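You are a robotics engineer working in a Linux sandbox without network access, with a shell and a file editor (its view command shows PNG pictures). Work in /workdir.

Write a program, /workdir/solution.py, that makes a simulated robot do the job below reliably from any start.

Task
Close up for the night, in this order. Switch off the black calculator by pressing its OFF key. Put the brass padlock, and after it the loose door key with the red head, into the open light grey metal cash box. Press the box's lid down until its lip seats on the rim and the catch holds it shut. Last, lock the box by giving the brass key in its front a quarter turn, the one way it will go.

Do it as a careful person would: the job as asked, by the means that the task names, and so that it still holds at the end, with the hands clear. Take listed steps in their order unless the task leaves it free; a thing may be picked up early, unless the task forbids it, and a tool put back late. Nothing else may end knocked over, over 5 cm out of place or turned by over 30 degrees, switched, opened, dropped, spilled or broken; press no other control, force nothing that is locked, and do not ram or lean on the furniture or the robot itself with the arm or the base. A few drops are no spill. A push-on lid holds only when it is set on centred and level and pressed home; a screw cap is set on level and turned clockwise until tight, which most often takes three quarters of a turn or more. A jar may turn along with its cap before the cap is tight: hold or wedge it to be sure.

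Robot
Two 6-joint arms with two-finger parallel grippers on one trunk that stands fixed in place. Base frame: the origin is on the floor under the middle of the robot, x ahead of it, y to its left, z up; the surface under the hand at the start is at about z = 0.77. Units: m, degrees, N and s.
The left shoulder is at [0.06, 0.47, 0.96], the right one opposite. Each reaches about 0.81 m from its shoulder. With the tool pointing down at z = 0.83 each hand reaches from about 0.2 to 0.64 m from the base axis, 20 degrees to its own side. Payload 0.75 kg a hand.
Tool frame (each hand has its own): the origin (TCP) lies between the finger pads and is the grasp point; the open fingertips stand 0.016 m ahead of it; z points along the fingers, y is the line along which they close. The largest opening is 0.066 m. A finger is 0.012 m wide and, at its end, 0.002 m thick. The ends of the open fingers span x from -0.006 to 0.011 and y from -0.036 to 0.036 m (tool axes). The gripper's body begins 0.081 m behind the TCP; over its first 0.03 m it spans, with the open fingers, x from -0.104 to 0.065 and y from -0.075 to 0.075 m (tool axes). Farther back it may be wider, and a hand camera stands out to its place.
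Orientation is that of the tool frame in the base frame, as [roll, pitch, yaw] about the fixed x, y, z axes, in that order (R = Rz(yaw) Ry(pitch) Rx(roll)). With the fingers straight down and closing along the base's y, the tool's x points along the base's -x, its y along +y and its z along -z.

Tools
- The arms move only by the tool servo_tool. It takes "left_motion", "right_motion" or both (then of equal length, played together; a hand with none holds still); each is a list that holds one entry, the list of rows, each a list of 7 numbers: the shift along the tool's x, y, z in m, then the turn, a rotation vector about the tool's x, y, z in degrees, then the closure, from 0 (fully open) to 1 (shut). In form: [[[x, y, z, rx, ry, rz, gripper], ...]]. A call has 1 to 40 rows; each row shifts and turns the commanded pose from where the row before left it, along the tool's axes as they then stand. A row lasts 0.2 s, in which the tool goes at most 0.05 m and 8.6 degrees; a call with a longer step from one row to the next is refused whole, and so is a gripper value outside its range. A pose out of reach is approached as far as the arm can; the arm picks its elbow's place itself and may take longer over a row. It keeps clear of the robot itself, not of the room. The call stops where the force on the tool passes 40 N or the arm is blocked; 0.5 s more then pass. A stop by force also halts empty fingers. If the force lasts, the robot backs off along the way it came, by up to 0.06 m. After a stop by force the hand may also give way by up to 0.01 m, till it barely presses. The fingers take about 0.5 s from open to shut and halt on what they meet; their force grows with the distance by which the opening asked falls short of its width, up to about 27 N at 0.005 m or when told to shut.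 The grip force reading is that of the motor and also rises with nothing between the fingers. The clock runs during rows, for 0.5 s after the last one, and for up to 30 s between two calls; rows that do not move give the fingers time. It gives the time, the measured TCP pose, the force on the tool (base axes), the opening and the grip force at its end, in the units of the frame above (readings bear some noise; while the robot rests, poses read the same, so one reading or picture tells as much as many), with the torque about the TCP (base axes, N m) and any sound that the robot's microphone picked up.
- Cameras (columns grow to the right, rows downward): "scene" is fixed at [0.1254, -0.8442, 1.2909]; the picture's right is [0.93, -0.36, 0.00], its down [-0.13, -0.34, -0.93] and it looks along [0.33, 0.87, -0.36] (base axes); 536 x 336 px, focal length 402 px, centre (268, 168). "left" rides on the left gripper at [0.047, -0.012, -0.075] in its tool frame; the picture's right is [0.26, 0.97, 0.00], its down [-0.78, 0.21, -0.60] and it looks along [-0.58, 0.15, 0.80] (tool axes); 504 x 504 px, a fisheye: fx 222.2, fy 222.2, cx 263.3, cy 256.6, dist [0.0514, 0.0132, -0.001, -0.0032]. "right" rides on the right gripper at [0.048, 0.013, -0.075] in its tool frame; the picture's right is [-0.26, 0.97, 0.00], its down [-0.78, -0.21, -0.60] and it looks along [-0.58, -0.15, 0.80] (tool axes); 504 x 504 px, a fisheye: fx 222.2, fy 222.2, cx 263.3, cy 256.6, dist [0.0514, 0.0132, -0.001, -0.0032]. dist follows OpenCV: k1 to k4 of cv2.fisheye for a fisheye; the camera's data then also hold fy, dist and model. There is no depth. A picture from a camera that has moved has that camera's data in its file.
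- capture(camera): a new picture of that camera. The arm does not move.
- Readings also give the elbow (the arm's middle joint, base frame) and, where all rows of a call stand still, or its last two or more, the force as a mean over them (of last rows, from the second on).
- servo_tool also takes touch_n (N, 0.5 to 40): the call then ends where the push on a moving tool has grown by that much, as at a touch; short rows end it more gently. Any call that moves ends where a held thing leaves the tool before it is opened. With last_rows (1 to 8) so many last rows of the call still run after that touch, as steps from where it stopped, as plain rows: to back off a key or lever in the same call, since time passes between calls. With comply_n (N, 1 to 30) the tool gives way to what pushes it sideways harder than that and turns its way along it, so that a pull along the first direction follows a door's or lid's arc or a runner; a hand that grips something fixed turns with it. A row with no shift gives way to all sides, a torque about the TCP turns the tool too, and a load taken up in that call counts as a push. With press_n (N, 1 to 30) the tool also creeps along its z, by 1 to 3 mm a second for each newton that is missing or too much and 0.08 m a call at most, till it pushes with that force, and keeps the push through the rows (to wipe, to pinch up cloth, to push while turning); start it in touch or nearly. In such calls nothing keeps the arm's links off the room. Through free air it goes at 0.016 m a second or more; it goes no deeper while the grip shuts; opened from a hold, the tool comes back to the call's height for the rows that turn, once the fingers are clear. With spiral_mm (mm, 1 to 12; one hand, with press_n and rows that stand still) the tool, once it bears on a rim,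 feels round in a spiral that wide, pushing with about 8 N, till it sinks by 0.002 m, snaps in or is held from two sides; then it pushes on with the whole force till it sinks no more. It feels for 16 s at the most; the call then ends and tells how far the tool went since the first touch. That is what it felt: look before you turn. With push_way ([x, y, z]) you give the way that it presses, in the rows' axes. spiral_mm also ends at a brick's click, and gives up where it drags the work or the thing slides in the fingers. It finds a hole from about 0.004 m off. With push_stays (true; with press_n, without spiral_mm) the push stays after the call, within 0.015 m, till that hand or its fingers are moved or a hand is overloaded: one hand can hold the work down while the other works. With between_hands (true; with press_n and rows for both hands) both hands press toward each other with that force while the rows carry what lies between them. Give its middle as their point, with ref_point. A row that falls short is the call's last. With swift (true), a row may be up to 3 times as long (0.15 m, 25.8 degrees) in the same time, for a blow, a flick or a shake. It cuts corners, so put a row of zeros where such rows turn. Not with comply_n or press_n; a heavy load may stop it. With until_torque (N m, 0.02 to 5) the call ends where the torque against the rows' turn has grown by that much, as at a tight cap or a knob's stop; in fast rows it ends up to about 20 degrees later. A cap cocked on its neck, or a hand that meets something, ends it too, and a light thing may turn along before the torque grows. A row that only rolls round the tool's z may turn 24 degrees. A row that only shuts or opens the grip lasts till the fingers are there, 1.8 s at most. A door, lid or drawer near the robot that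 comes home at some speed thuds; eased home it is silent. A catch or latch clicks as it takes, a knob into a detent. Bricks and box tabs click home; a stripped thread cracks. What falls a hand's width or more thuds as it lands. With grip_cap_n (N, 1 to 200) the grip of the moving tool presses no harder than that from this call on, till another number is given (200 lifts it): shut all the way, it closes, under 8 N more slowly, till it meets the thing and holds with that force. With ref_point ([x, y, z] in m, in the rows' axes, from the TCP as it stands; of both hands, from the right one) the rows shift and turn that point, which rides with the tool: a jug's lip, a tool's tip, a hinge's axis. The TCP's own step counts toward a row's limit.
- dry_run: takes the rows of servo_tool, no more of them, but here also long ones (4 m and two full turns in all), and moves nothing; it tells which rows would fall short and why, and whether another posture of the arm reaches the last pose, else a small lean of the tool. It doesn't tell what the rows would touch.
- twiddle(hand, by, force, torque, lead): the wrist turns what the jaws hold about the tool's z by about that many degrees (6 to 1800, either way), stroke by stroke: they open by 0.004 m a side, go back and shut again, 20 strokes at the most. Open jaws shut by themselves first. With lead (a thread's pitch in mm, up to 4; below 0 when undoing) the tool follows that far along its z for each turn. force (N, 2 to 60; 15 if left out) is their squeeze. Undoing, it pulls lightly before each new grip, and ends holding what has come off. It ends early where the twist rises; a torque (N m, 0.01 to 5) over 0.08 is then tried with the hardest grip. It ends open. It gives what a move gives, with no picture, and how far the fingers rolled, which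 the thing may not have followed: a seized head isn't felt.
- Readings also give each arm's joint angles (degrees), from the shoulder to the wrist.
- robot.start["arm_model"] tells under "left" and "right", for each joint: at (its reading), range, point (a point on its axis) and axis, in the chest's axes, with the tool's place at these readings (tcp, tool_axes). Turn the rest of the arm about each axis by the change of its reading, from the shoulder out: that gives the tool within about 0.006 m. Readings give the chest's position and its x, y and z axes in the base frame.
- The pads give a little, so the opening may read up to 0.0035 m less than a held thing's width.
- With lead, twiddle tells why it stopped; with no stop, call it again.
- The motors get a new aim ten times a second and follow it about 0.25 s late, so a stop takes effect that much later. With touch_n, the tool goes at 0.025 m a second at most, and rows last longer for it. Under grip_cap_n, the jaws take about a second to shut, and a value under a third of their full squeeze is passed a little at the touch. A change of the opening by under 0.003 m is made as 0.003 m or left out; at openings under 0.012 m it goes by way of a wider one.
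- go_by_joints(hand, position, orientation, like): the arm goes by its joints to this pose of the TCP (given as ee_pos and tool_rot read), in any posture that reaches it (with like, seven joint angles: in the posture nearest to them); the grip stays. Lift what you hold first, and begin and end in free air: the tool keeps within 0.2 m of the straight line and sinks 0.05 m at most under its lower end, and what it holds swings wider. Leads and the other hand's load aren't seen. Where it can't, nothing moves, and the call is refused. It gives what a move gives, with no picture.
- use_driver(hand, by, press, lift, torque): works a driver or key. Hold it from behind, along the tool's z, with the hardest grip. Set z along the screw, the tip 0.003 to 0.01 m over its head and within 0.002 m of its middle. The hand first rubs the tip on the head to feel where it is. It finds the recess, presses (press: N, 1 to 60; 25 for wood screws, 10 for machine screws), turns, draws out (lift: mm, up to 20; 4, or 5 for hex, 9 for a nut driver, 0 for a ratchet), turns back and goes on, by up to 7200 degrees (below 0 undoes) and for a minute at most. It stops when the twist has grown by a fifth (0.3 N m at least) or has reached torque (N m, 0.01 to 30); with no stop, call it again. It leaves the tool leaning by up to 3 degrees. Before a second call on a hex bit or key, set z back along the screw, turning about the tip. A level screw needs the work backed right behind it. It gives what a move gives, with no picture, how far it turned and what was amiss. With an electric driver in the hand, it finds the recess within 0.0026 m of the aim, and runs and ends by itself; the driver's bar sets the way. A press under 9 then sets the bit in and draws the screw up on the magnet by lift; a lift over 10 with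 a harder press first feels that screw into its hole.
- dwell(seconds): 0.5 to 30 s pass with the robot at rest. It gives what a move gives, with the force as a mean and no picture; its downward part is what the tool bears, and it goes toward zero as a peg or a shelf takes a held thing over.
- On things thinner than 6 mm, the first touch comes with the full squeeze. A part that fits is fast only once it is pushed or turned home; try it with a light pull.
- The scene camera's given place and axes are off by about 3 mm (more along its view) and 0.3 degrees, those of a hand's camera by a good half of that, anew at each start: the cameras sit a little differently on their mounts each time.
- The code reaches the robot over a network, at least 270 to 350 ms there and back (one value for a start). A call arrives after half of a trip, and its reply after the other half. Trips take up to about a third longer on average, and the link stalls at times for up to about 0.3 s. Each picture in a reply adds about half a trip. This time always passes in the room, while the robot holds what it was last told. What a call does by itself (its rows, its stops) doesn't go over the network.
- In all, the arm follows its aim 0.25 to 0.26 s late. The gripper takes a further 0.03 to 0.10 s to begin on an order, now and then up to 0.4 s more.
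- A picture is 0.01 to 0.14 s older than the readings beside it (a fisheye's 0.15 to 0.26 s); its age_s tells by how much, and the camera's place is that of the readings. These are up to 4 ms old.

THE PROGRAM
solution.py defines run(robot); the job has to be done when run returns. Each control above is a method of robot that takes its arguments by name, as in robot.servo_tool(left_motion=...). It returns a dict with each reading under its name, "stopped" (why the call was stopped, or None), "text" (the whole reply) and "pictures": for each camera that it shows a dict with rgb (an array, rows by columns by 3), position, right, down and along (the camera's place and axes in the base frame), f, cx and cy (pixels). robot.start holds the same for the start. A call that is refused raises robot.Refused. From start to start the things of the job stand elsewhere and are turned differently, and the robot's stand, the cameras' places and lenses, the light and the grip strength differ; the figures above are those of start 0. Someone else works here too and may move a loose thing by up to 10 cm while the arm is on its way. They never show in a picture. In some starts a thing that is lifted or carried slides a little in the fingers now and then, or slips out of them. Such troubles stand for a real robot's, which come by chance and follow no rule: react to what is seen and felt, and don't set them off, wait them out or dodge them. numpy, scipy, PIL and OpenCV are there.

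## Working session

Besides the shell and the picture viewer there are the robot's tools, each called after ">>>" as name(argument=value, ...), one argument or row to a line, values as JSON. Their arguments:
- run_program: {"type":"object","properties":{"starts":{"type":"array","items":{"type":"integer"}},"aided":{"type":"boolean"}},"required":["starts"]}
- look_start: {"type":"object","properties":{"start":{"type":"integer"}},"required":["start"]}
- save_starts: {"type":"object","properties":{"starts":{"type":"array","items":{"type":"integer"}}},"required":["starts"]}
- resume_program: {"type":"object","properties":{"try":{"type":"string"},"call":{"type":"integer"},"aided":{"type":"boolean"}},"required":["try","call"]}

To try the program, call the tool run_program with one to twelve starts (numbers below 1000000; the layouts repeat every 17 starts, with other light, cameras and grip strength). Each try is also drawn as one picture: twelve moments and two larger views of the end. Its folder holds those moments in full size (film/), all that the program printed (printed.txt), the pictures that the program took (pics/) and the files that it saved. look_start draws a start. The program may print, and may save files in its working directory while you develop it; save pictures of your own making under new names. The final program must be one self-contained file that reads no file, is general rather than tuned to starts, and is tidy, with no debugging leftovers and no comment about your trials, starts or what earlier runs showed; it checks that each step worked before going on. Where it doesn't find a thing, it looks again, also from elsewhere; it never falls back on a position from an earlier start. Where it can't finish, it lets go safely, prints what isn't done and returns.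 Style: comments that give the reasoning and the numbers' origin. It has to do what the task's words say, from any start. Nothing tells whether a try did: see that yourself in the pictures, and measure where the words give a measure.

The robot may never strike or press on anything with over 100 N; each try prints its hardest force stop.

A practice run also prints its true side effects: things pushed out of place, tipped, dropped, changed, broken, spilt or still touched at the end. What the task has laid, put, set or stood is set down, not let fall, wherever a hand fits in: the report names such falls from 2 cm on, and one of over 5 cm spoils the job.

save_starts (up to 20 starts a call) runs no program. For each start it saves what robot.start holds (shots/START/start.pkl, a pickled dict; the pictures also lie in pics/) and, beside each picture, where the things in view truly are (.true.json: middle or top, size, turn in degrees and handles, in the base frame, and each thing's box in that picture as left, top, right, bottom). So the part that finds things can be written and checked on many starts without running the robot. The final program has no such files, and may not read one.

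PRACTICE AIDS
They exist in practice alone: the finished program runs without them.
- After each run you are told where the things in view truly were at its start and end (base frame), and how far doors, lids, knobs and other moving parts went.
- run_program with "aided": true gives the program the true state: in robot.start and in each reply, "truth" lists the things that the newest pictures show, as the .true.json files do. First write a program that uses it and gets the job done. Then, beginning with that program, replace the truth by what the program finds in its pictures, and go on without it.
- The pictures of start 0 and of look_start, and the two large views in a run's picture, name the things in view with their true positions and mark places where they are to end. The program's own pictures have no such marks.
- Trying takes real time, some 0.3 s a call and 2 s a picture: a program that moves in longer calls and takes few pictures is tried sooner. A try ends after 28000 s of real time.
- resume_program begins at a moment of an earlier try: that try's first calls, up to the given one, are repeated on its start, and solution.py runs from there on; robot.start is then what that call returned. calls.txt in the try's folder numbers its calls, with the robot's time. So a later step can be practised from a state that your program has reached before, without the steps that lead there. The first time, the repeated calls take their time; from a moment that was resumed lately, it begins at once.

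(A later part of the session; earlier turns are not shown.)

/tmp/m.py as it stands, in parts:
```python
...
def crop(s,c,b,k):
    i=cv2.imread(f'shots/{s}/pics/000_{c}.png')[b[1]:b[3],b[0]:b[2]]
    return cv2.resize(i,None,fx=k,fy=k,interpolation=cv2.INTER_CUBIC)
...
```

```bash
cd /workdir; ls runs/003_start0 runs/003_start0/pics | head -70; head -90 runs/003_start0/printed.txt | cut -c1-330; head -8 runs/003_start0/calls.txt | cut -c1-300
```

```text
runs/003_start0:
calls.txt
film
film.png
log.pkl
pics
printed.txt
solution.py

runs/003_start0/pics:
000_left.json
000_left.png
000_right.json
000_right.png
000_scene.json
000_scene.png
008_right.json
008_right.png
011_right.json
011_right.png
015_right.json
015_right.png
019_right.json
019_right.png
023_right.json
023_right.png
026_right.json
026_right.png
030_right.json
030_right.png
033_right.json
033_right.png
037_right.json
037_right.png
040_right.json
040_right.png
044_right.json
044_right.png
047_right.json
047_right.png
051_right.json
051_right.png
053_right.json
053_right.png
054_scene.json
054_scene.png
go [ 0.4 -0.2  1. ] -> [-0.0012  0.      0.0064] [ 0.3003 -0.2997  0.1008] None [3.3, 2.0, 6.2] [] 1.7 1.0
clock: 1.7
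left_ee_pos: [0.2624, 0.1251, 1.1275]
left_tool_rot: [179.3, -0.2, 179.9]
left_ft_force: [0.0, 1.4, -0.8]
left_torque: [-0.12, 0.05, -0.02]
left_finger_gap: 0.066
left_gripper_force: 0.1
left_joint angles: [59.7, 10.6, 0.0, 63.3, -0.2, 106.8, 59.5]
left_elbow: [0.1171, 0.3718, 1.2439]
right_ee_pos: [0.3988, -0.2, 1.0064]
right_tool_rot: [179.7, 0.3, -179.9]
right_ft_force: [3.3, 2.0, 6.2]
right_torque: [-0.34, 0.25, -0.01]
right_finger_gap: 0.066
right_gripper_force: 0.1
right_joint angles: [38.5, 14.6, 0.0, 81.0, 0.1, 84.0, 38.4]
right_elbow: [0.164, -0.387, 1.235]
right joints allow a turn about the tool's z of: [130.0, -210.0]
chest position: [0.0, 0.0002, 0.96]
chest axes: [[1.0, 0.0, 0.0], [0.0, 1.0, 0.0], [0.0, 0.0, 1.0]]
dict_keys(['stopped', 'text', 'clock', 'left_ee_pos', 'left_tool_rot', 'left_ft_force', 'left_torque', 'left_finger_gap', 'left_gripper_force', 'left_joint angles', 'left_elbow', 'right_ee_pos', 'right_tool_rot', 'right_ft_force', 'right_torque', 'right_finger_gap', 'right_gripper_force', 'right_joint angles', 'right_elbow', "ri
go [ 0.4 -0.2  1. ] -> [0.0009 0.0007 0.0004] [ 0.4003 -0.2996  0.101 ] None [1.9, 3.1, 7.7] [] 2.8 0.6
go [ 0.4 -0.2  1. ] -> [ 0.0007  0.0006 -0.0015] [ 0.1999 -0.1002 -0.0998] None [-2.9, -0.9, 0.7] [] 3.8 0.5
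go [ 0.4 -0.2  1. ] -> [-0.0008 -0.0008 -0.0015] [-0.1993  0.4003 -0.1993] None [-5.7, -4.5, -1.6] [] 4.9 0.5
[0.3992, -0.2008, 0.9985]
[0.3992, -0.2008, 0.9984]
taken
dict_keys(['stopped', 'text', 'taken', 'truth', 'pictures'])
go [ 0.42 -0.2   0.9 ] -> [0.0009 0.0016 0.0019] [0.1    0.0002 0.2   ] None [2.3, 2.3, 5.5] [] 9.1 1.0
go [ 0.42 -0.2   0.9 ] -> [ 0.0003 -0.0008 -0.0019] [-0.3     0.0003 -0.1   ] None [4.2, 3.3, 5.5] [] 10.1 0.6
[36.9, 23.2, 0.0, 89.1, -0.2, 67.9, 37.0]
go [ 0.42 -0.2   0.9 ] -> [-0.0013 -0.0019 -0.0046] [-0.3961  0.2076 -0.1993] None [-3.1, -1.6, -1.4] [] 16.6 3.5
go [ 0.42 -0.2   0.9 ] -> [-0.0016 -0.0012 -0.0035] [-0.293   0.5041  0.4013] None [-8.5, -5.5, -4.9] [] 17.6 0.7
[36.8, 23.3, 0.0, 89.5, 0.0, 67.9, -142.7]
go [ 0.42 -0.2   0.9 ] -> [-0.0003 -0.0009 -0.0009] [-0.1007  0.3998  0.1997] None [-6.7, -5.2, -6.1] [] 21.6 2.0
go [ 0.42 -0.2   0.9 ] -> [ 0.0001 -0.0005 -0.0006] [-0.099   0.3003 -0.4003] None [6.0, 3.6, -1.3] [] 22.6 0.6
[36.8, 23.2, 0.0, 88.9, 0.0, 68.2, -52.8]
go [ 0.45 -0.15  0.83] -> [ 0.0028 -0.0001  0.0101] [ 0.5009 -0.9996  0.1044] None [-14.0, -13.3, 2.2] [] 26.6 2.0
go [ 0.45 -0.15  0.83] -> [0.0007 0.0013 0.0011] [ 0.1    -0.2     0.0002] None [-15.0, -12.3, 0.6] [] 27.7 0.6
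[39.5, 38.5, 0.0, 76.6, 0.0, 64.7, 39.4]
go [ 0.42 -0.28  0.83] -> [-0.0015  0.0029 -0.0089] [-0.401   1.1996  0.1042] None [14.1, 8.1, -4.7] [] 30.0 1.1
go [ 0.42 -0.28  0.83] -> [-0.0005 -0.0002 -0.0006] [0.0998 0.2001 0.0998] None [10.3, 7.1, -6.7] [] 31.1 0.6
[27.7, 22.7, 0.0, 105.3, 0.3, 52.2, 27.4]
go [ 0.6  -0.2   0.92] -> [-0.0147 -0.0065  0.0076] [ 0.7944 -1.6028 -0.3888] None [-9.9, -5.1, 0.6] [] 34.0 1.5
go [ 0.6  -0.2   0.92] -> [-0.0151 -0.0069  0.0051] [ 0.5958 -1.2021 -0.3937] None [1.2, 1.3, 3.6] [] 35.1 0.7
[26.6, 61.4, 0.0, 14.5, 0.0, 102.9, 26.9]
go [ 0.66 -0.19  0.85] -> [-0.0745 -0.017   0.0728] [ 0.4961 -1.1017 -0.3952] None [-9.7, -4.3, 0.5] [] 36.6 0.7
go [ 0.66 -0.19  0.85] -> [-0.0738 -0.0169  0.0715] [ 0.5958 -1.2021 -0.3937] None [1.9, 0.2, 4.0] [] 37.7 0.7
[26.6, 61.8, 0.0, 14.3, 0.0, 102.6, 26.9]
go [ 0.66 -0.19  0.85] -> [-0.073  -0.0173  0.0665] [-0.343  -1.0817 86.7014] None [-7.1, -3.4, 1.3] [] 39.2 0.7
go [ 0.66 -0.19  0.85] -> [-0.0712 -0.0185  0.0655] [-0.3063 -1.3002 83.5027] None [0.3, 0.7, 3.4] [] 40.3 0.8
[26.3, 63.3, 0.0, 12.5, 0.1, 103.0, 32.8]
go [ 0.5  -0.2   0.95] -> [ 0.0029 -0.0013 -0.0168] [-0.892   1.3055 -0.6897] None [20.1, 12.8, 1.1] [] 42.5 1.1
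go [ 0.5  -0.2   0.95] -> [-0.0001  0.0003  0.0009] [-0.1001 -0.0999 -0.1001] None [19.8, 11.7, 1.1] [] 43.6 0.6
[31.6, 34.0, 0.0, 60.7, -0.1, 85.2, 31.7]
go [0.42 0.03 0.98] -> [ 0.0232 -0.0817  0.0039] [ 0.4024 -1.3993  0.2049] None [-5.3, -6.2, -0.1] [] 46.2 1.3
go [0.42 0.03 0.98] -> [ 0.0232 -0.0808 -0.0063] [-0.2993 -0.8003  0.0979] None [5.1, 5.2, 0.4] [] 47.5 0.9
[47.8, 56.6, 0.0, 14.4, -0.8, 108.8, 47.4]
go [0.37 0.07 0.88] -> [ 0.0546 -0.0954  0.0792] [ 0.3021 -1.1995  0.2031] None [-2.3, -3.9, -0.2] [] 49.4 0.9
go [0.37 0.07 0.88] -> [ 0.0472 -0.0845  0.0713] [ 0.5021 -1.1991  0.2052] None [-3.4, -6.1, 0.5] [] 50.5 0.7
[52.1, 59.4, 0.0, 13.2, -0.6, 106.3, 51.7]
go [0.37 0.07 0.88] -> [-0.0023 -0.001  -0.0004] [-0.5235  0.8991 -0.0959] None [-10.8, -26.8, -0.5] [] 52.9 1.2
go [0.37 0.07 0.88] -> [ 0.0014  0.0016 -0.002 ] [ 0.3443 -0.6006  0.0018] None [4.5, 12.3, 3.9] [] 53.9 0.7
[68.8, 55.7, 0.0, 40.1, -29.4, 74.1, 74.5]
go [0.37 0.   0.95] -> [-0.0021 -0.     -0.018 ] [-1.3996  0.4012 -0.0951] None [-3.8, -5.6, -7.5] [] 56.3 1.2
1 1.7 s servo_tool
2 2.8 s servo_tool
3 3.8 s servo_tool
4 4.9 s servo_tool
5 5.9 s servo_tool
6 6.9 s servo_tool
7 7.3 s capture
8 9.1 s servo_tool
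```

```bash
cd /workdir; cat > mont.py <<'E'
import cv2,numpy as np,sys,glob,os
def mont(files,out,cols=3,k=1,crop=None,labels=None):
    ims=[]
    for j,f in enumerate(files):
        i=cv2.imread(f) if isinstance(f,str) else f.copy()
        if crop: i=i[crop[1]:crop[3],crop[0]:crop[2]]
        if k!=1: i=cv2.resize(i,None,fx=k,fy=k,interpolation=cv2.INTER_CUBIC if k>1 else cv2.INTER_AREA)
        i=np.ascontiguousarray(i)
        t=labels[j] if labels else (os.path.basename(f)[:-4] if isinstance(f,str) else str(j))
        cv2.putText(i,t,(5,18),0,0.55,(0,255,255),2)
        ims.append(i)
    h=max(i.shape[0] for i in ims);w=max(i.shape[1] for i in ims)
    ims=[cv2.copyMakeBorder(i,0,h-i.shape[0],0,w-i.shape[1],0) for i in ims]
    while len(ims)%cols: ims.append(np.zeros_like(ims[0]))
    cv2.imwrite(out,np.vstack([np.hstack(ims[i:i+cols]) for i in range(0,len(ims),cols)]))
if __name__=='__main__':
    mont(sys.argv[4:],sys.argv[1],int(sys.argv[2]),float(sys.argv[3]))
E
P=runs/003_start0/pics; python3 mont.py v/a.png 3 1 $P/008_right.png $P/011_right.png $P/023_right.png $P/026_right.png $P/030_right.png $P/040_right.png $P/044_right.png $P/051_right.png $P/053_right.png
```

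```text
(no output)
```

View /workdir/v/a.png

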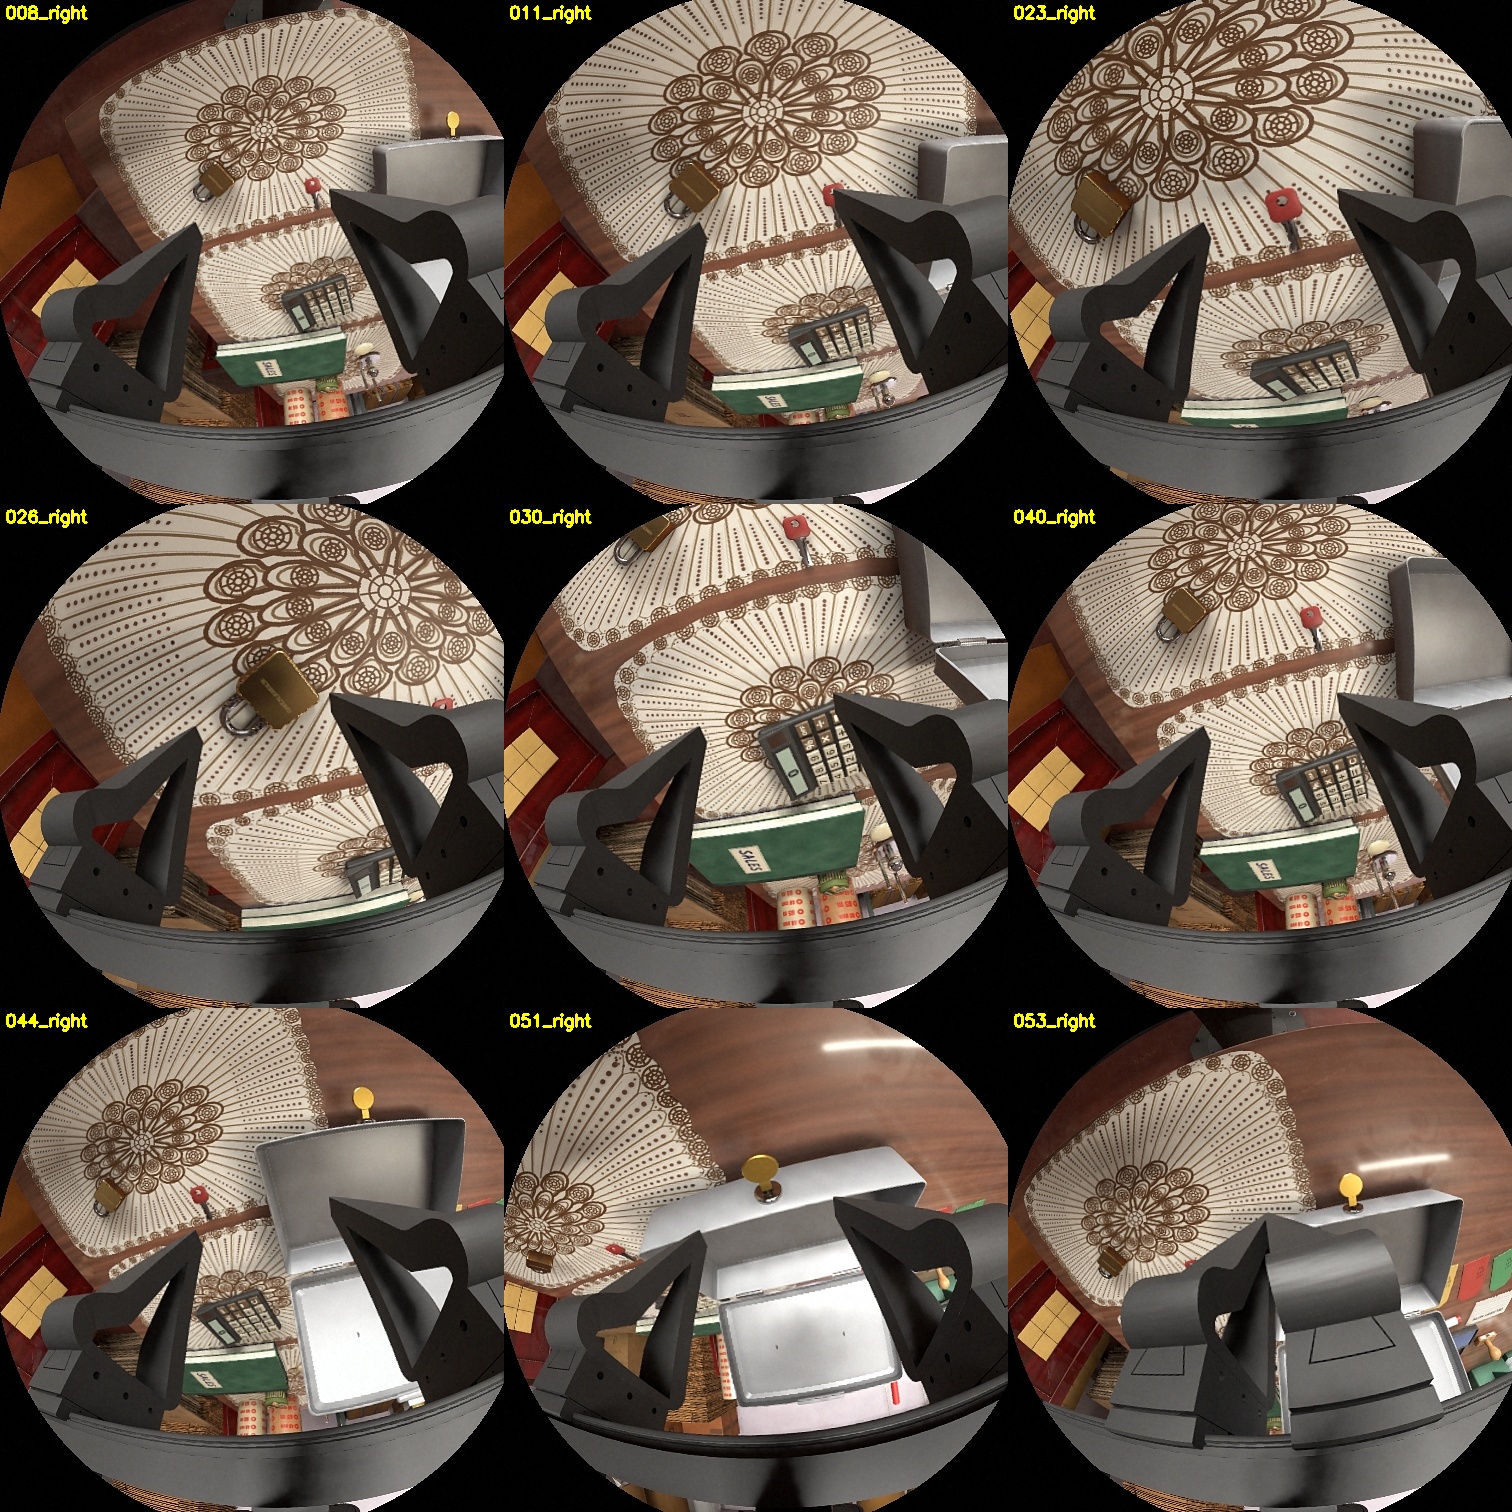

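```bash
cd /workdir; cat > geo.py <<'E'
import numpy as np, cv2, json
from scipy.spatial.transform import Rotation as Ro
np.set_printoptions(precision=4,suppress=True,linewidth=200)
class Cam:
    def __init__(s,d):
        s.rgb=d.get('rgb');s.p=np.array(d['position'],float)
        R=np.array([d['right'],d['down'],d['along']],float).T
        u,_,v=np.linalg.svd(R);s.R=u@v
        s.f=np.array([d['f'],d.get('fy',d['f'])]);s.c=np.array([d['cx'],d['cy']]);s.k=np.array(d['dist']) if d.get('model')=='fisheye' else None
    def moved(s,x):
        import copy
        c=copy.copy(s);c.p=s.p+x[:3];c.R=Ro.from_rotvec(x[3:]).as_matrix()@s.R;return c
    def proj(s,P):
        q=(np.asarray(P,float)-s.p)@s.R
        if s.k is None: return q[...,:2]/q[...,2:]*s.f+s.c
        r=np.hypot(q[...,0],q[...,1])+1e-12;t=np.arctan2(r,q[...,2]);t2=np.minimum(t,1.5)**2
        td=t*(1+t2*(s.k[0]+t2*(s.k[1]+t2*(s.k[2]+t2*s.k[3]))))
        return q[...,:2]*(td/r)[...,None]*s.f+s.c
    def ray(s,uv):
        m=(np.asarray(uv,float)-s.c)/s.f
        if s.k is None: q=np.concatenate([m,np.ones_like(m[...,:1])],-1);q/=np.linalg.norm(q,axis=-1,keepdims=True)
        else:
            td=np.linalg.norm(m,axis=-1)+1e-12;t=td.copy()
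            for _ in range(8):
                t2=t*t;t=td/(1+t2*(s.k[0]+t2*(s.k[1]+t2*(s.k[2]+t2*s.k[3]))))
            q=np.concatenate([m*(np.sin(t)/td)[...,None],np.cos(t)[...,None]],-1)
        return q@s.R.T
    def hit(s,uv,z):
        d=s.ray(uv);return s.p+d*((z-s.p[2])/d[...,2])[...,None]
    def ortho(s,x0,x1,y0,y1,z,res,img=None):
        X,Y=np.meshgrid(np.arange(x0,x1,res),np.arange(y0,y1,res),indexing='ij')
        uv=s.proj(np.stack([X,Y,np.full_like(X,z)],-1)).astype(np.float32)
        return cv2.remap(s.rgb if img is None else img,uv[...,0],uv[...,1],cv2.INTER_LINEAR)
def load(f):
    d=json.load(open(f[:-4]+'.json'));d['rgb']=cv2.imread(f)[...,::-1].copy();return Cam(d)
E
cat > /tmp/a.py <<'E'
import sys;sys.path.insert(0,'/workdir')
from geo import *;from mont import mont
import pickle
L=pickle.load(open('runs/003_start0/log.pkl','rb'))
print(L[0][1]['truth'][:3] if isinstance(L[0][1]['truth'],list) else L[0][1]['truth'])
print({k:v for k,v in L[0][1]['pictures']['right'].items() if k!='rgb'})
ims=[]
for n in ['000','008','011','015','019','023','030','044']:
    c=load(f'runs/003_start0/pics/{n}_right.png')
    o=c.ortho(.2,.8,-.45,.25,.771,.0015)[...,::-1].copy()
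    for x,y in [(.421,-.281),(.476,-.142),(.37,-.19),(.665,-.165)]:
        cv2.drawMarker(o,(int((y+.45)/.0015),int((x-.2)/.0015)),(0,255,0),0,14,1)
    ims.append(o)
mont(ims,'v/a.png',4,.85)
E
python3 /tmp/a.py
```

```text
[{'name': 'off key', 'centre': [0.665, -0.183, 0.787], 'handles': [[0.665, -0.183, 0.789]], 'moves': 'slides', 'axis': [0.0, 0.0, -1.0], 'now': -0.0, 'shut_open': [0.0, 0.002]}, {'name': 'padlock', 'centre': [0.421, -0.281, 0.779], 'size': [0.04, 0.062, 0.015], 'yaw': -155.0, 'tilt': 0, 'foot_top_z': [0.771, 0.786]}, {'name': 'cash box', 'top': [0.5, 0.07, 0.775], 'size': [0.229, 0.147], 'yaw': -90.0}]
{'position': array([ 0.3522, -0.1877,  1.0738]), 'right': array([ 0.2595,  0.9657, -0.0054]), 'down': array([ 0.7797, -0.2062,  0.5912]), 'along': array([ 0.5698, -0.1576, -0.8065]), 'f': 222.2, 'cx': 263.3, 'cy': 256.6, 'fy': 222.2, 'dist': array([ 0.0514,  0.0132, -0.001 , -0.0032]), 'model': 'fisheye', 'age_s': 0.232}
```

View /workdir/v/a.png

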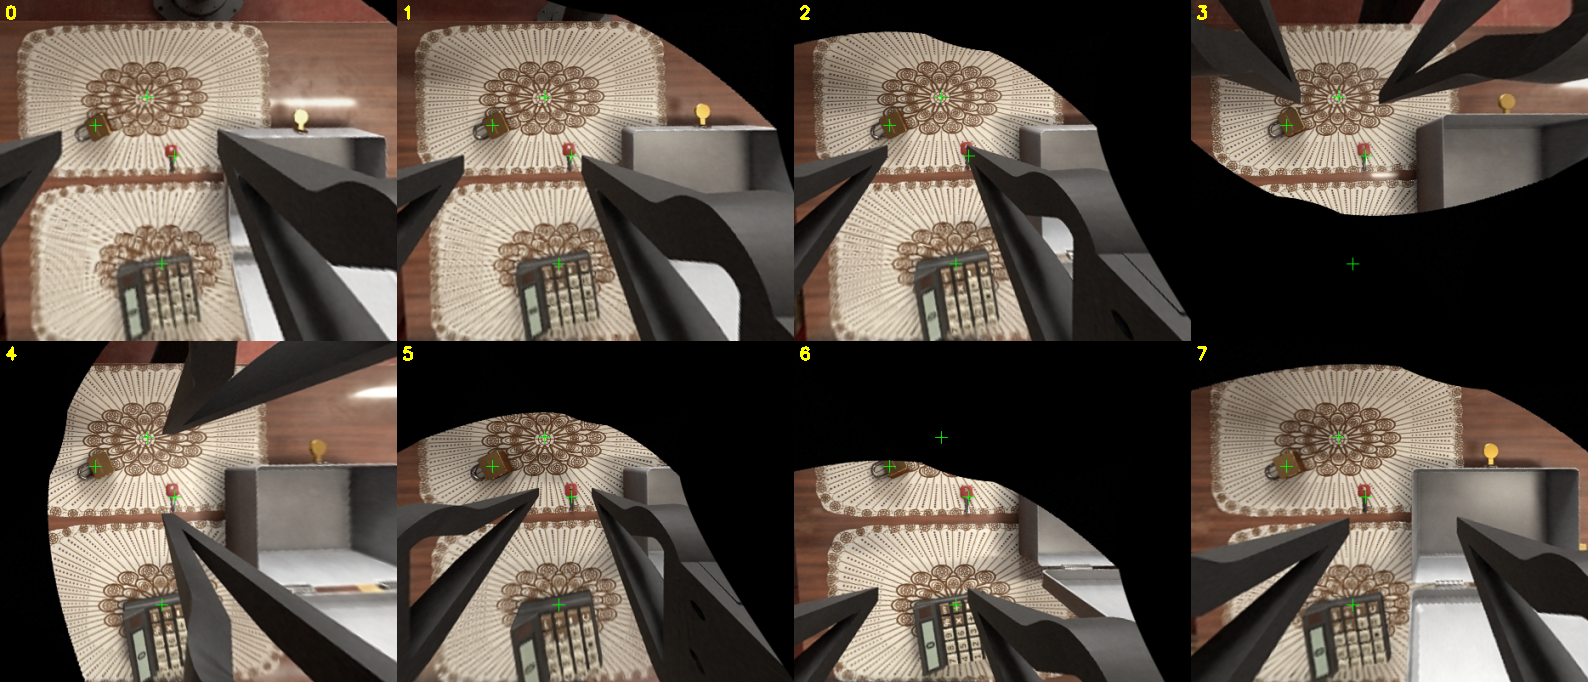

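```bash
cd /workdir; cat > /tmp/a.py <<'E'
import sys;sys.path.insert(0,'/workdir')
from geo import *;from mont import mont
ims=[];lab=[]
for s,h in [(4,'right'),(6,'right'),(7,'right'),(9,'right'),(11,'right'),(16,'right'),(1,'left'),(2,'left'),(8,'left'),(10,'left'),(13,'left'),(15,'left')]:
    c=load(f'shots/{s}/pics/000_{h}.png')
    T={(t['name'],'top' in t):t for cc in ['scene','left','right'] for t in json.load(open(f'shots/{s}/pics/000_{cc}.true.json'))['things']}
    im=cv2.resize(c.rgb[...,::-1],None,fx=2,fy=2,interpolation=cv2.INTER_CUBIC)
    b=np.array(T['cash box',False]['centre'])
    P=[T[n,False]['centre'] for n in['padlock','door key','cash box key']]+[[b[0]+i*.084,b[1]+j*.125,.825] for i in(-1,1) for j in (-1,1)]+[[b[0]-.13,b[1]-.26,.771]]
    for u in c.proj(np.array(P)): cv2.drawMarker(im,tuple(int(round(x*2+.5)) for x in u),(0,255,0),0,14,1)
    ims.append(im[150:600,380:900] if h=='right' else im[200:650,60:580]);lab.append(f'{s}{h}')
mont(ims,'v/a.png',4,.75,labels=lab)
E
python3 /tmp/a.py
```

```text
(no output)
```

View /workdir/v/a.png

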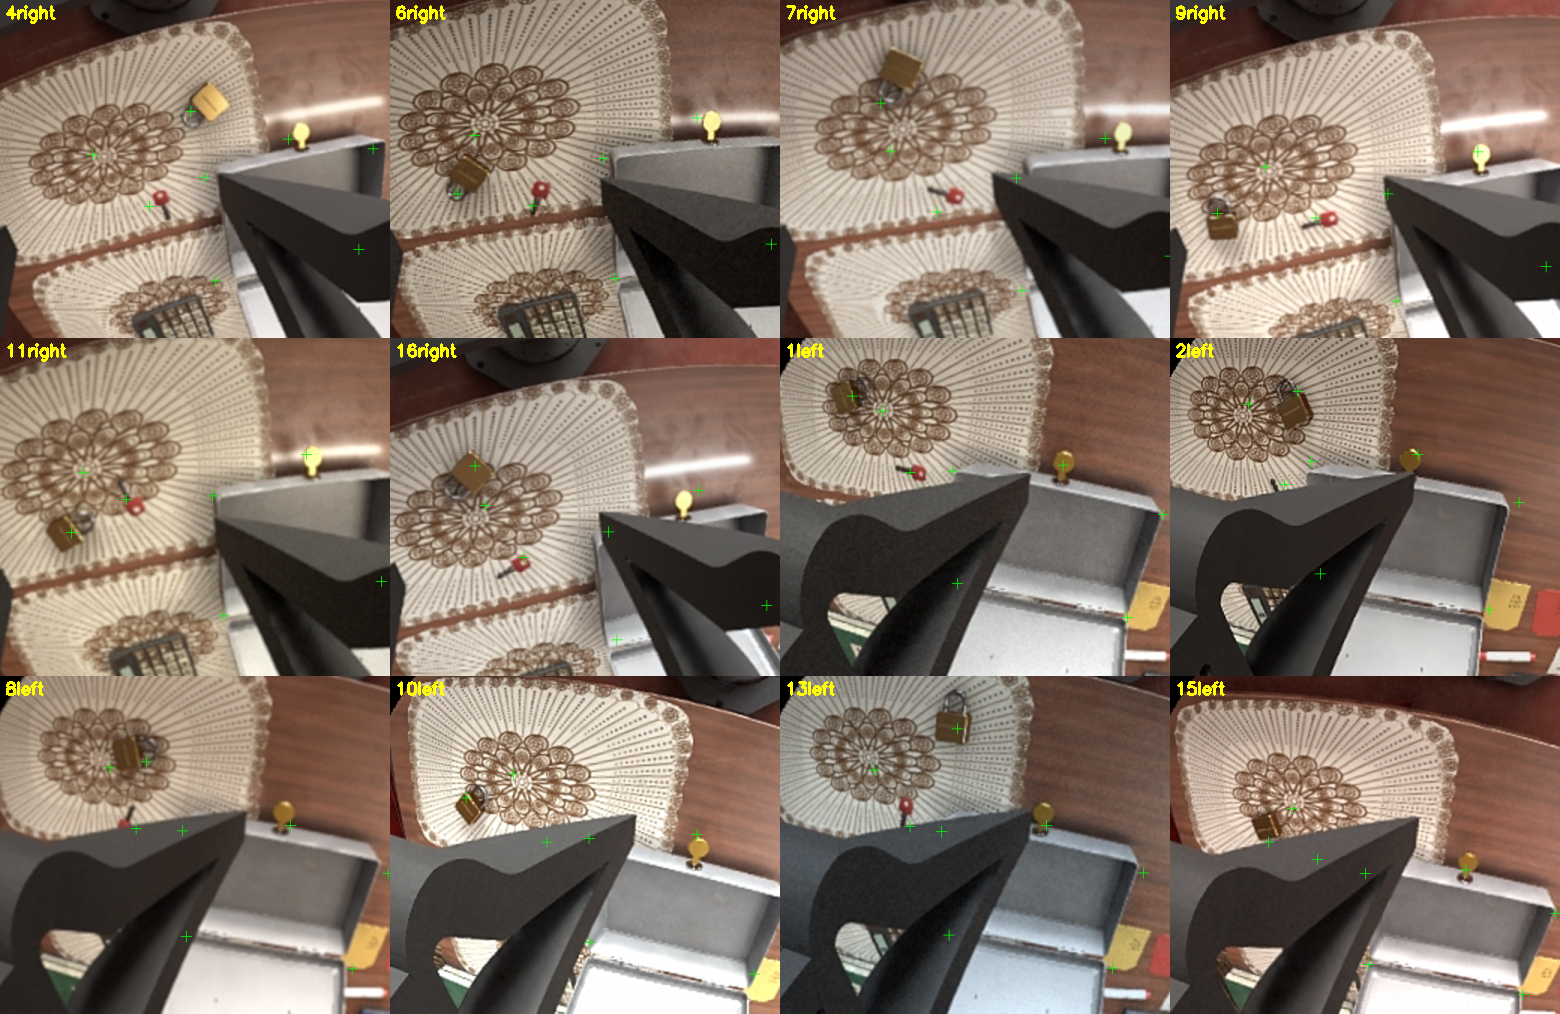

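```bash
cd /workdir; cat > devarm.py <<'E'
import numpy as np, pickle, time
from scipy.spatial.transform import Rotation as Ro
np.set_printoptions(precision=4,suppress=True,linewidth=200)
DOWN=np.diag([-1.,1,-1])
def rz(a): return Ro.from_euler('z',a,degrees=True).as_matrix()
def ry(a): return Ro.from_euler('y',a,degrees=True).as_matrix()
def rx(a): return Ro.from_euler('x',a,degrees=True).as_matrix()
class Rec:
    def __init__(s,r): s.r=r;s.start=r.start;s.Refused=r.Refused;s.log=[('start',{},r.start)]
    def __getattr__(s,n):
        def f(**k):
            o=getattr(s.r,n)(**k);s.log.append((n,k,o));return o
        return f
    def save(s): pickle.dump(s.log,open('log.pkl','wb'))
class Arm:
    def __init__(s,robot,h):
        s.r=robot;s.h=h;s.take(robot.start);s.g=0;s.sh=np.array([.06,.47 if h=='left' else -.47,.96]);s.v=False
    def take(s,o):
        s.o=o;s.p=np.array(o[s.h+'_ee_pos']);s.R=Ro.from_euler('xyz',o[s.h+'_tool_rot'],degrees=True).as_matrix()
    def go(s,p,R,g=None,step=0.03,**k):
        if g is not None: s.g=g
        p=np.array(p,float);rv=Ro.from_matrix(s.R.T@R).as_rotvec(degrees=True)
        n=int(max(1,np.ceil(np.linalg.norm(p-s.p)/step),np.ceil(np.linalg.norm(rv)/7)))
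        rows=[];Rc=s.R.copy();dR=Ro.from_rotvec(rv/n,degrees=True).as_matrix()
        for i in range(n):
            rows.append([*(Rc.T@(p-s.p)/n),*(rv/n),s.g]);Rc=Rc@dR
        o=s.r.servo_tool(**{s.h+'_motion':[[list(map(float,r)) for r in rows]]},**k)
        s.take(o)
        if s.v or o['stopped']: print('go',p,'->',(s.p-p)*1000,Ro.from_matrix(s.R@R.T).as_rotvec(degrees=True).round(1),o['stopped'],o[s.h+'_ft_force'],o[s.h+'_finger_gap'],o['clock'])
        return o
    def lean(s,p,yaw=0,least=0):
        p=np.array(p);d=p-s.sh;hd=np.degrees(np.arctan2(d[1],d[0]))
        for t in range(least,80):
            R=rz(hd)@ry(-t)@rz(yaw-hd)@DOWN
            if np.linalg.norm(p-.2*R[:,2]-s.sh)<.575: return R
    def snap(s,tag=''):
        return s.r.capture(camera=s.h)
E
cat > solution.py <<'E'
import sys;sys.path.insert(0,'/workdir')
from devarm import *
def run(robot):
    robot=Rec(robot)
    r=Arm(robot,'right');l=Arm(robot,'left')
    b=[t for t in robot.start['truth'] if t['name']=='cash box' and 'centre' in t][0]['centre']
    o=np.array([b[0]-.5,b[1]-.07,0])
    l.go([.3,.35,1.1],DOWN)
    for p,yaw,t in [([.35,-.2,1.05],0,0),([.45,-.25,.98],0,0),([.4,-.12,.95],0,0),([.35,-.3,.92],0,0),([.42,-.2,.88],60,0),([.42,-.2,.88],-60,0),([.42,-.2,.88],150,0),([.42,-.2,.88],0,30),([.47,-.15,.82],0,0),([.4,-.2,.82],0,0),([.3,-.15,.82],0,0),([.55,-.2,.93],0,0),([.62,-.19,.88],0,0),([.66,-.185,.83],0,0),([.66,-.185,.83],30,0),([.66,-.185,.83],-60,0),([.5,-.2,.98],0,0),([.43,-.05,.98],0,0),([.46,0.02,.88],0,0),([.42,-.2,1.0],0,0)]:
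        p=p+o;R=r.lean(p,yaw,t);r.go(p,R);r.go(p,R);r.go(p,R);r.snap()
    r.go([.3,-.4,1.1],DOWN)
    for p,yaw,t in [([.35,.1,1.05],0,0),([.42,.03,1.0],0,0),([.36,-.05,.95],0,0),([.35,.07,.9],0,0),([.37,.07,.86],0,30),([.38,.07,.845],0,40),([.36,.12,.9],-30,10),([.45,.15,1.05],0,0),([.58,.2,1.05],0,0)]:
        p=p+o;R=l.lean(p,yaw,t);l.go(p,R);l.go(p,R);l.go(p,R);l.snap()
    robot.save()
E
```

```text
(no output)
```

>>> run_program(
  starts=[7,4,16],
  aided=true,
)

```text
start 7: the program ran to its end; ended at 150 s after 118 calls; force stops 0; side effects: none; picture: runs/004_start7/film.png
truly, at the start (base frame, m): off key middle [0.665, -0.183, 0.787], slid to -0.0 (shut 0.0, open 0.002); padlock middle [0.309, -0.185, 0.779], turned -125.0 degrees; cash box top [0.5, 0.07, 0.775], turned -90.0 degrees; door key middle [0.464, -0.151, 0.772], turned -116.0 degrees; cash box lid middle [0.63, 0.071, 0.905], turned to 105.0 degrees (shut 0.0, open 105.0); cash box key middle [0.393, 0.07, 0.804], turned to 90.0 degrees (shut 0.0, open 90.0); lace mat middle [0.37, -0.19, 0.771], turned -88.0 degrees; cash box middle [0.5, 0.07, 0.798], turned -90.0 degrees
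truly, at the end (base frame, m): off key middle [0.665, -0.183, 0.787], slid to -0.0 (shut 0.0, open 0.002); padlock middle [0.309, -0.185, 0.779], turned -125.0 degrees; cash box top [0.5, 0.07, 0.775], turned -90.0 degrees; door key middle [0.464, -0.151, 0.772], turned -116.0 degrees; cash box lid middle [0.63, 0.071, 0.905], turned to 105.0 degrees (shut 0.0, open 105.0); cash box key middle [0.393, 0.07, 0.804], turned to 90.0 degrees (shut 0.0, open 90.0); fibre tag middle [0.61, 0.23, 0.771], turned -90.0 degrees; fibre tag middle [0.61, 0.31, 0.771], turned -82.0 degrees; marker pen middle [0.72, 0.24, 0.779], turned -80.0 degrees; cash box middle [0.5, 0.07, 0.798], turned -90.0 degrees; fibre tag middle [0.61, 0.39, 0.771], turned -74.0 degrees; eyelet box middle [0.85, 0.21, 0.795], turned -90.0 degrees; delivery card middle [0.72, 0.41, 0.771], turned -90.0 degrees; ink pad middle [0.84, 0.33, 0.778], turned -90.0 degrees; lace mat middle [0.37, -0.19, 0.771], turned -88.0 degrees; clear key middle [0.655, -0.12, 0.787], slid to -0.0 (shut 0.0, open 0.002)
truly, parts that move: off key slides from 0 (shut) to 2 (open) mm: -0 at the start, -0 to -0 on the way, -0 at the end; cash box lid turns from 0 (shut) to 105 (open) degrees: 105 at the start, 105 to 105 on the way, 105 at the end; cash box key turns from 0 (shut) to 90 (open) degrees: 90 at the start, 90 to 90 on the way, 90 at the end; divide key slides from 0 (shut) to 2 (open) mm: -0 at the start, -0 to -0 on the way, -0 at the end; minus key slides from 0 (shut) to 2 (open) mm: -0 at the start, -0 to -0 on the way, -0 at the end; clear key slides from 0 (shut) to 2 (open) mm: -0 at the start, -0 to -0 on the way, -0 at the end; times key slides from 0 (shut) to 2 (open) mm: -0 at the start, -0 to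 -0 on the way, -0 at the end; plus key slides from 0 (shut) to 2 (open) mm: -0 at the start, -0 to -0 on the way, -0 at the end

start 4: the program ran to its end; ended at 147 s after 118 calls; force stops 0; side effects: none; picture: runs/004_start4/film.png
truly, at the start (base frame, m): off key middle [0.665, -0.233, 0.787], slid to -0.0 (shut 0.0, open 0.002); padlock middle [0.34, -0.1, 0.779], turned -150.0 degrees; cash box top [0.5, 0.02, 0.775], turned -90.0 degrees; door key middle [0.465, -0.18, 0.772], turned 5.0 degrees; cash box lid middle [0.63, 0.021, 0.905], turned to 105.0 degrees (shut 0.0, open 105.0); cash box key middle [0.393, 0.02, 0.804], turned to 90.0 degrees (shut 0.0, open 90.0); lace mat middle [0.37, -0.24, 0.771], turned -88.0 degrees; cash box middle [0.5, 0.02, 0.798], turned -90.0 degrees
truly, at the end (base frame, m): off key middle [0.665, -0.233, 0.787], slid to -0.0 (shut 0.0, open 0.002); padlock middle [0.34, -0.1, 0.779], turned -150.0 degrees; cash box top [0.5, 0.02, 0.775], turned -90.0 degrees; door key middle [0.465, -0.18, 0.772], turned 5.0 degrees; cash box lid middle [0.63, 0.021, 0.905], turned to 105.0 degrees (shut 0.0, open 105.0); cash box key middle [0.393, 0.02, 0.804], turned to 90.0 degrees (shut 0.0, open 90.0); fibre tag middle [0.61, 0.18, 0.771], turned -90.0 degrees; fibre tag middle [0.61, 0.26, 0.771], turned -82.0 degrees; cash box middle [0.5, 0.02, 0.798], turned -90.0 degrees; marker pen middle [0.72, 0.19, 0.779], turned -80.0 degrees; fibre tag middle [0.61, 0.34, 0.771], turned -74.0 degrees; lace mat middle [0.37, -0.24, 0.771], turned -88.0 degrees; eyelet box middle [0.85, 0.16, 0.795], turned -90.0 degrees; delivery card middle [0.72, 0.36, 0.771], turned -90.0 degrees; ink pad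 middle [0.84, 0.28, 0.778], turned -90.0 degrees; clear key middle [0.655, -0.17, 0.787], slid to -0.0 (shut 0.0, open 0.002)
truly, parts that move: off key slides from 0 (shut) to 2 (open) mm: -0 at the start, -0 to -0 on the way, -0 at the end; cash box lid turns from 0 (shut) to 105 (open) degrees: 105 at the start, 105 to 105 on the way, 105 at the end; cash box key turns from 0 (shut) to 90 (open) degrees: 90 at the start, 90 to 90 on the way, 90 at the end; divide key slides from 0 (shut) to 2 (open) mm: -0 at the start, -0 to -0 on the way, -0 at the end; minus key slides from 0 (shut) to 2 (open) mm: -0 at the start, -0 to -0 on the way, -0 at the end; clear key slides from 0 (shut) to 2 (open) mm: -0 at the start, -0 to -0 on the way, -0 at the end; times key slides from 0 (shut) to 2 (open) mm: -0 at the start, -0 to -0 on the way, -0 at the end; plus key slides from 0 (shut) to 2 (open) mm: -0 at the start, -0 to -0 on the way, -0 at the end

start 16: the program ran to its end; ended at 145 s after 118 calls; force stops 0; side effects: none; picture: runs/004_start16/film.png
truly, at the start (base frame, m): off key middle [0.665, -0.233, 0.787], slid to -0.0 (shut 0.0, open 0.002); padlock middle [0.317, -0.238, 0.779], turned -149.0 degrees; cash box top [0.5, 0.02, 0.775], turned -90.0 degrees; door key middle [0.452, -0.211, 0.772], turned -71.0 degrees; cash box lid middle [0.63, 0.021, 0.905], turned to 105.0 degrees (shut 0.0, open 105.0); cash box key middle [0.393, 0.02, 0.804], turned to 90.0 degrees (shut 0.0, open 90.0); lace mat middle [0.37, -0.24, 0.771], turned -89.0 degrees; cash box middle [0.5, 0.02, 0.798], turned -90.0 degrees
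truly, at the end (base frame, m): off key middle [0.665, -0.233, 0.787], slid to -0.0 (shut 0.0, open 0.002); padlock middle [0.317, -0.238, 0.779], turned -149.0 degrees; cash box top [0.5, 0.02, 0.775], turned -90.0 degrees; door key middle [0.452, -0.211, 0.772], turned -71.0 degrees; cash box lid middle [0.63, 0.021, 0.905], turned to 105.0 degrees (shut 0.0, open 105.0); cash box key middle [0.393, 0.02, 0.804], turned to 90.0 degrees (shut 0.0, open 90.0); fibre tag middle [0.61, 0.18, 0.771], turned -90.0 degrees; fibre tag middle [0.61, 0.26, 0.771], turned -82.0 degrees; cash box middle [0.5, 0.02, 0.798], turned -90.0 degrees; marker pen middle [0.72, 0.19, 0.779], turned -80.0 degrees; fibre tag middle [0.61, 0.34, 0.771], turned -74.0 degrees; eyelet box middle [0.85, 0.16, 0.795], turned -90.0 degrees; delivery card middle [0.72, 0.36, 0.771], turned -90.0 degrees; lace mat middle [0.37, -0.24, 0.771], turned -89.0 degrees; ink pad middle [0.84, 0.28, 0.778], turned -90.0 degrees; clear key middle [0.655, -0.17, 0.787], slid to -0.0 (shut 0.0, open 0.002)
truly, parts that move: off key slides from 0 (shut) to 2 (open) mm: -0 at the start, -0 to -0 on the way, -0 at the end; cash box lid turns from 0 (shut) to 105 (open) degrees: 105 at the start, 105 to 105 on the way, 105 at the end; cash box key turns from 0 (shut) to 90 (open) degrees: 90 at the start, 90 to 90 on the way, 90 at the end; minus key slides from 0 (shut) to 2 (open) mm: -0 at the start, -0 to -0 on the way, -0 at the end; divide key slides from 0 (shut) to 2 (open) mm: -0 at the start, -0 to -0 on the way, -0 at the end; clear key slides from 0 (shut) to 2 (open) mm: -0 at the start, -0 to -0 on the way, -0 at the end; plus key slides from 0 (shut) to 2 (open) mm: -0 at the start, -0 to -0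 on the way, -0 at the end; times key slides from 0 (shut) to 2 (open) mm: -0 at the start, -0 to -0 on the way, -0 at the end
```

```bash
cd /workdir; F=(runs/004_start7/pics/*_right.png); L=(runs/004_start7/pics/*_left.png); python3 mont.py v/a.png 3 1 ${F[13]} ${F[14]} ${F[15]} ${F[16]} ${F[19]} ${L[4]} ${L[5]} ${L[6]} ${L[9]}
```

```text
(no output)
```

View /workdir/v/a.png

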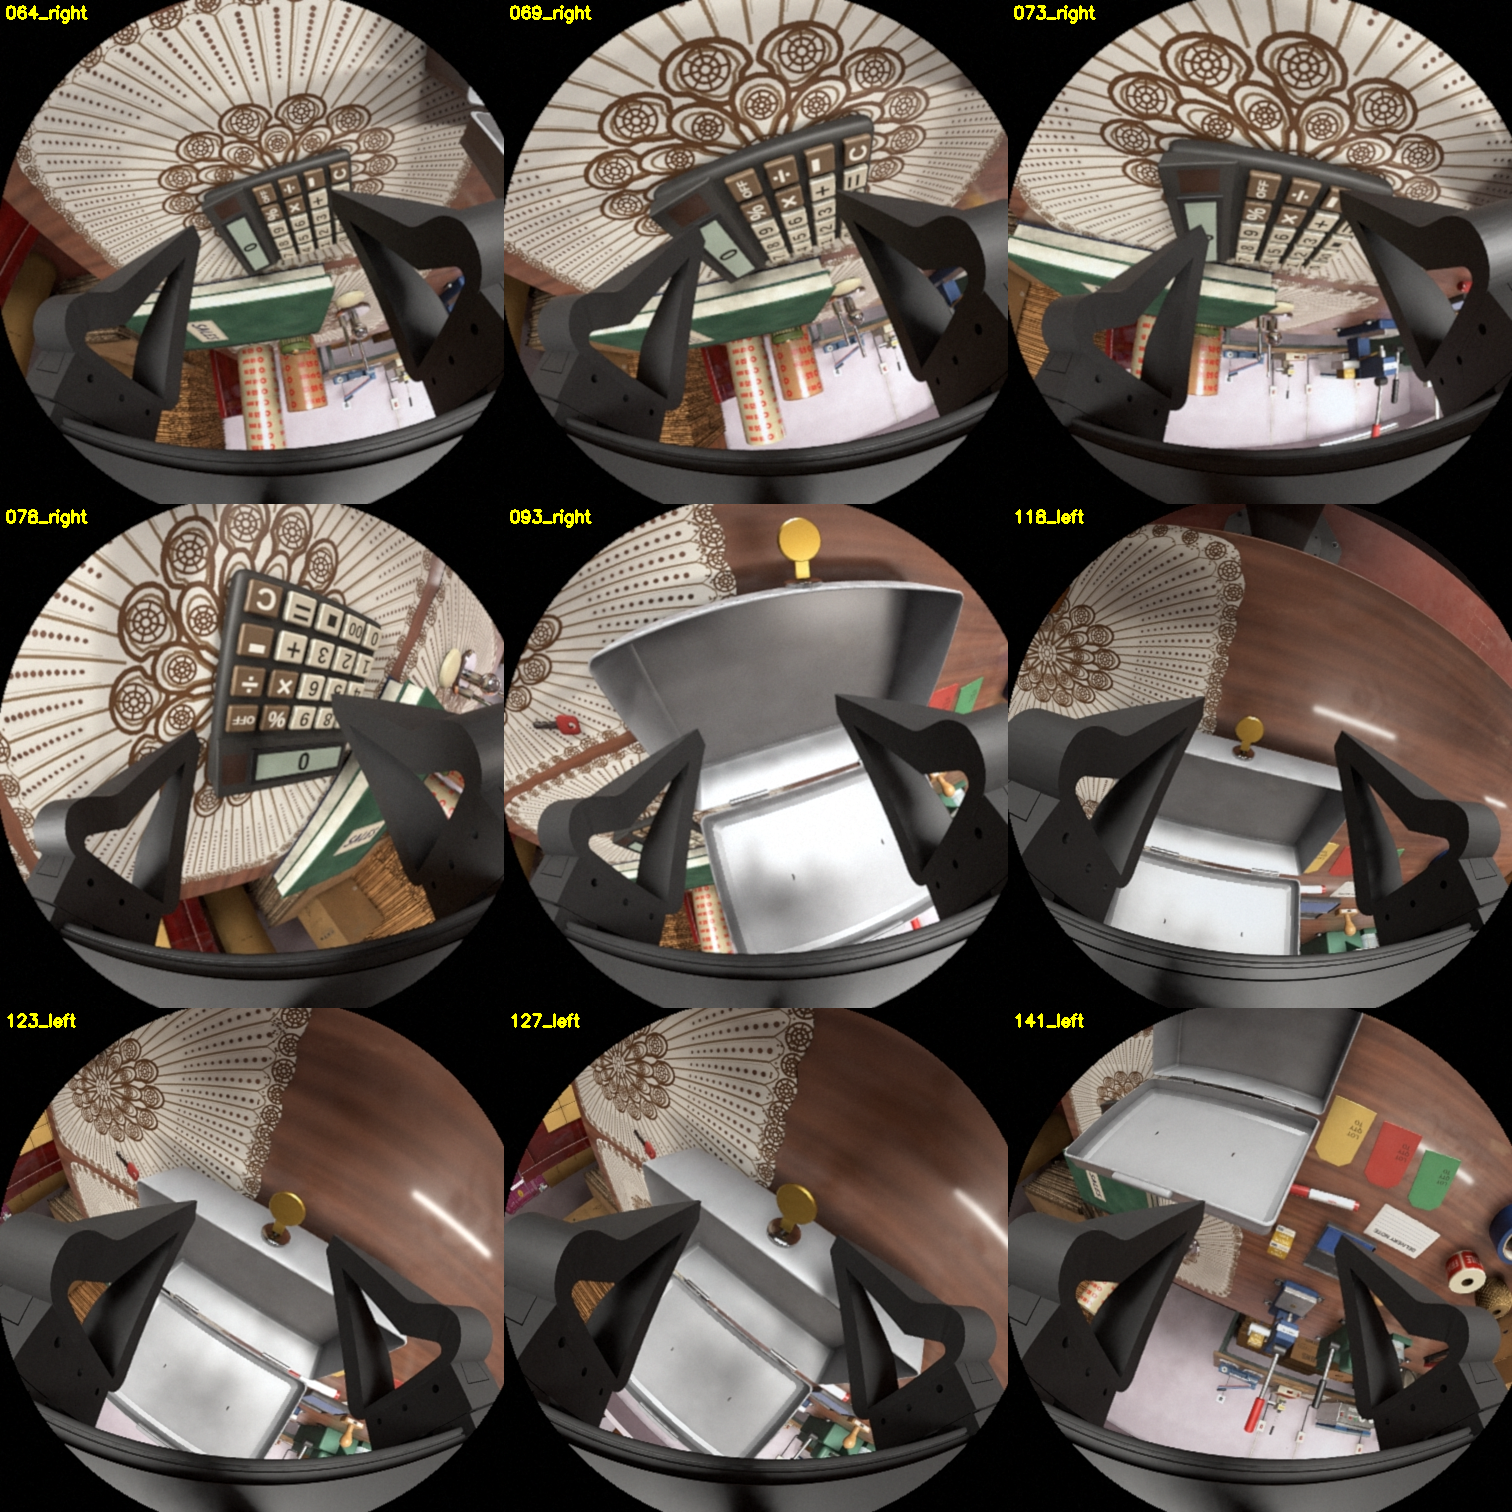

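```bash
cd /workdir; cat > /tmp/a.py <<'E'
import sys;sys.path.insert(0,'/workdir')
from geo import *;from mont import mont
import glob
out=[]
for h in['right','left']:
    fs=glob.glob(f'runs/00[34]*/pics/*_{h}.png')+glob.glob(f'shots/*/pics/*_{h}.png')
    A=np.array([cv2.imread(f).max(2) for f in fs])
    m=np.percentile(A,85,axis=0).astype(np.uint8)
    m=cv2.cvtColor(m,cv2.COLOR_GRAY2BGR)
    for k in range(0,504,50):
        cv2.line(m,(k,0),(k,503),(0,120,0));cv2.line(m,(0,k),(503,k),(0,120,0))
    out.append(m)
mont(out,'v/a.png',2,1.5)
E
python3 /tmp/a.py
```

```text
(no output)
```

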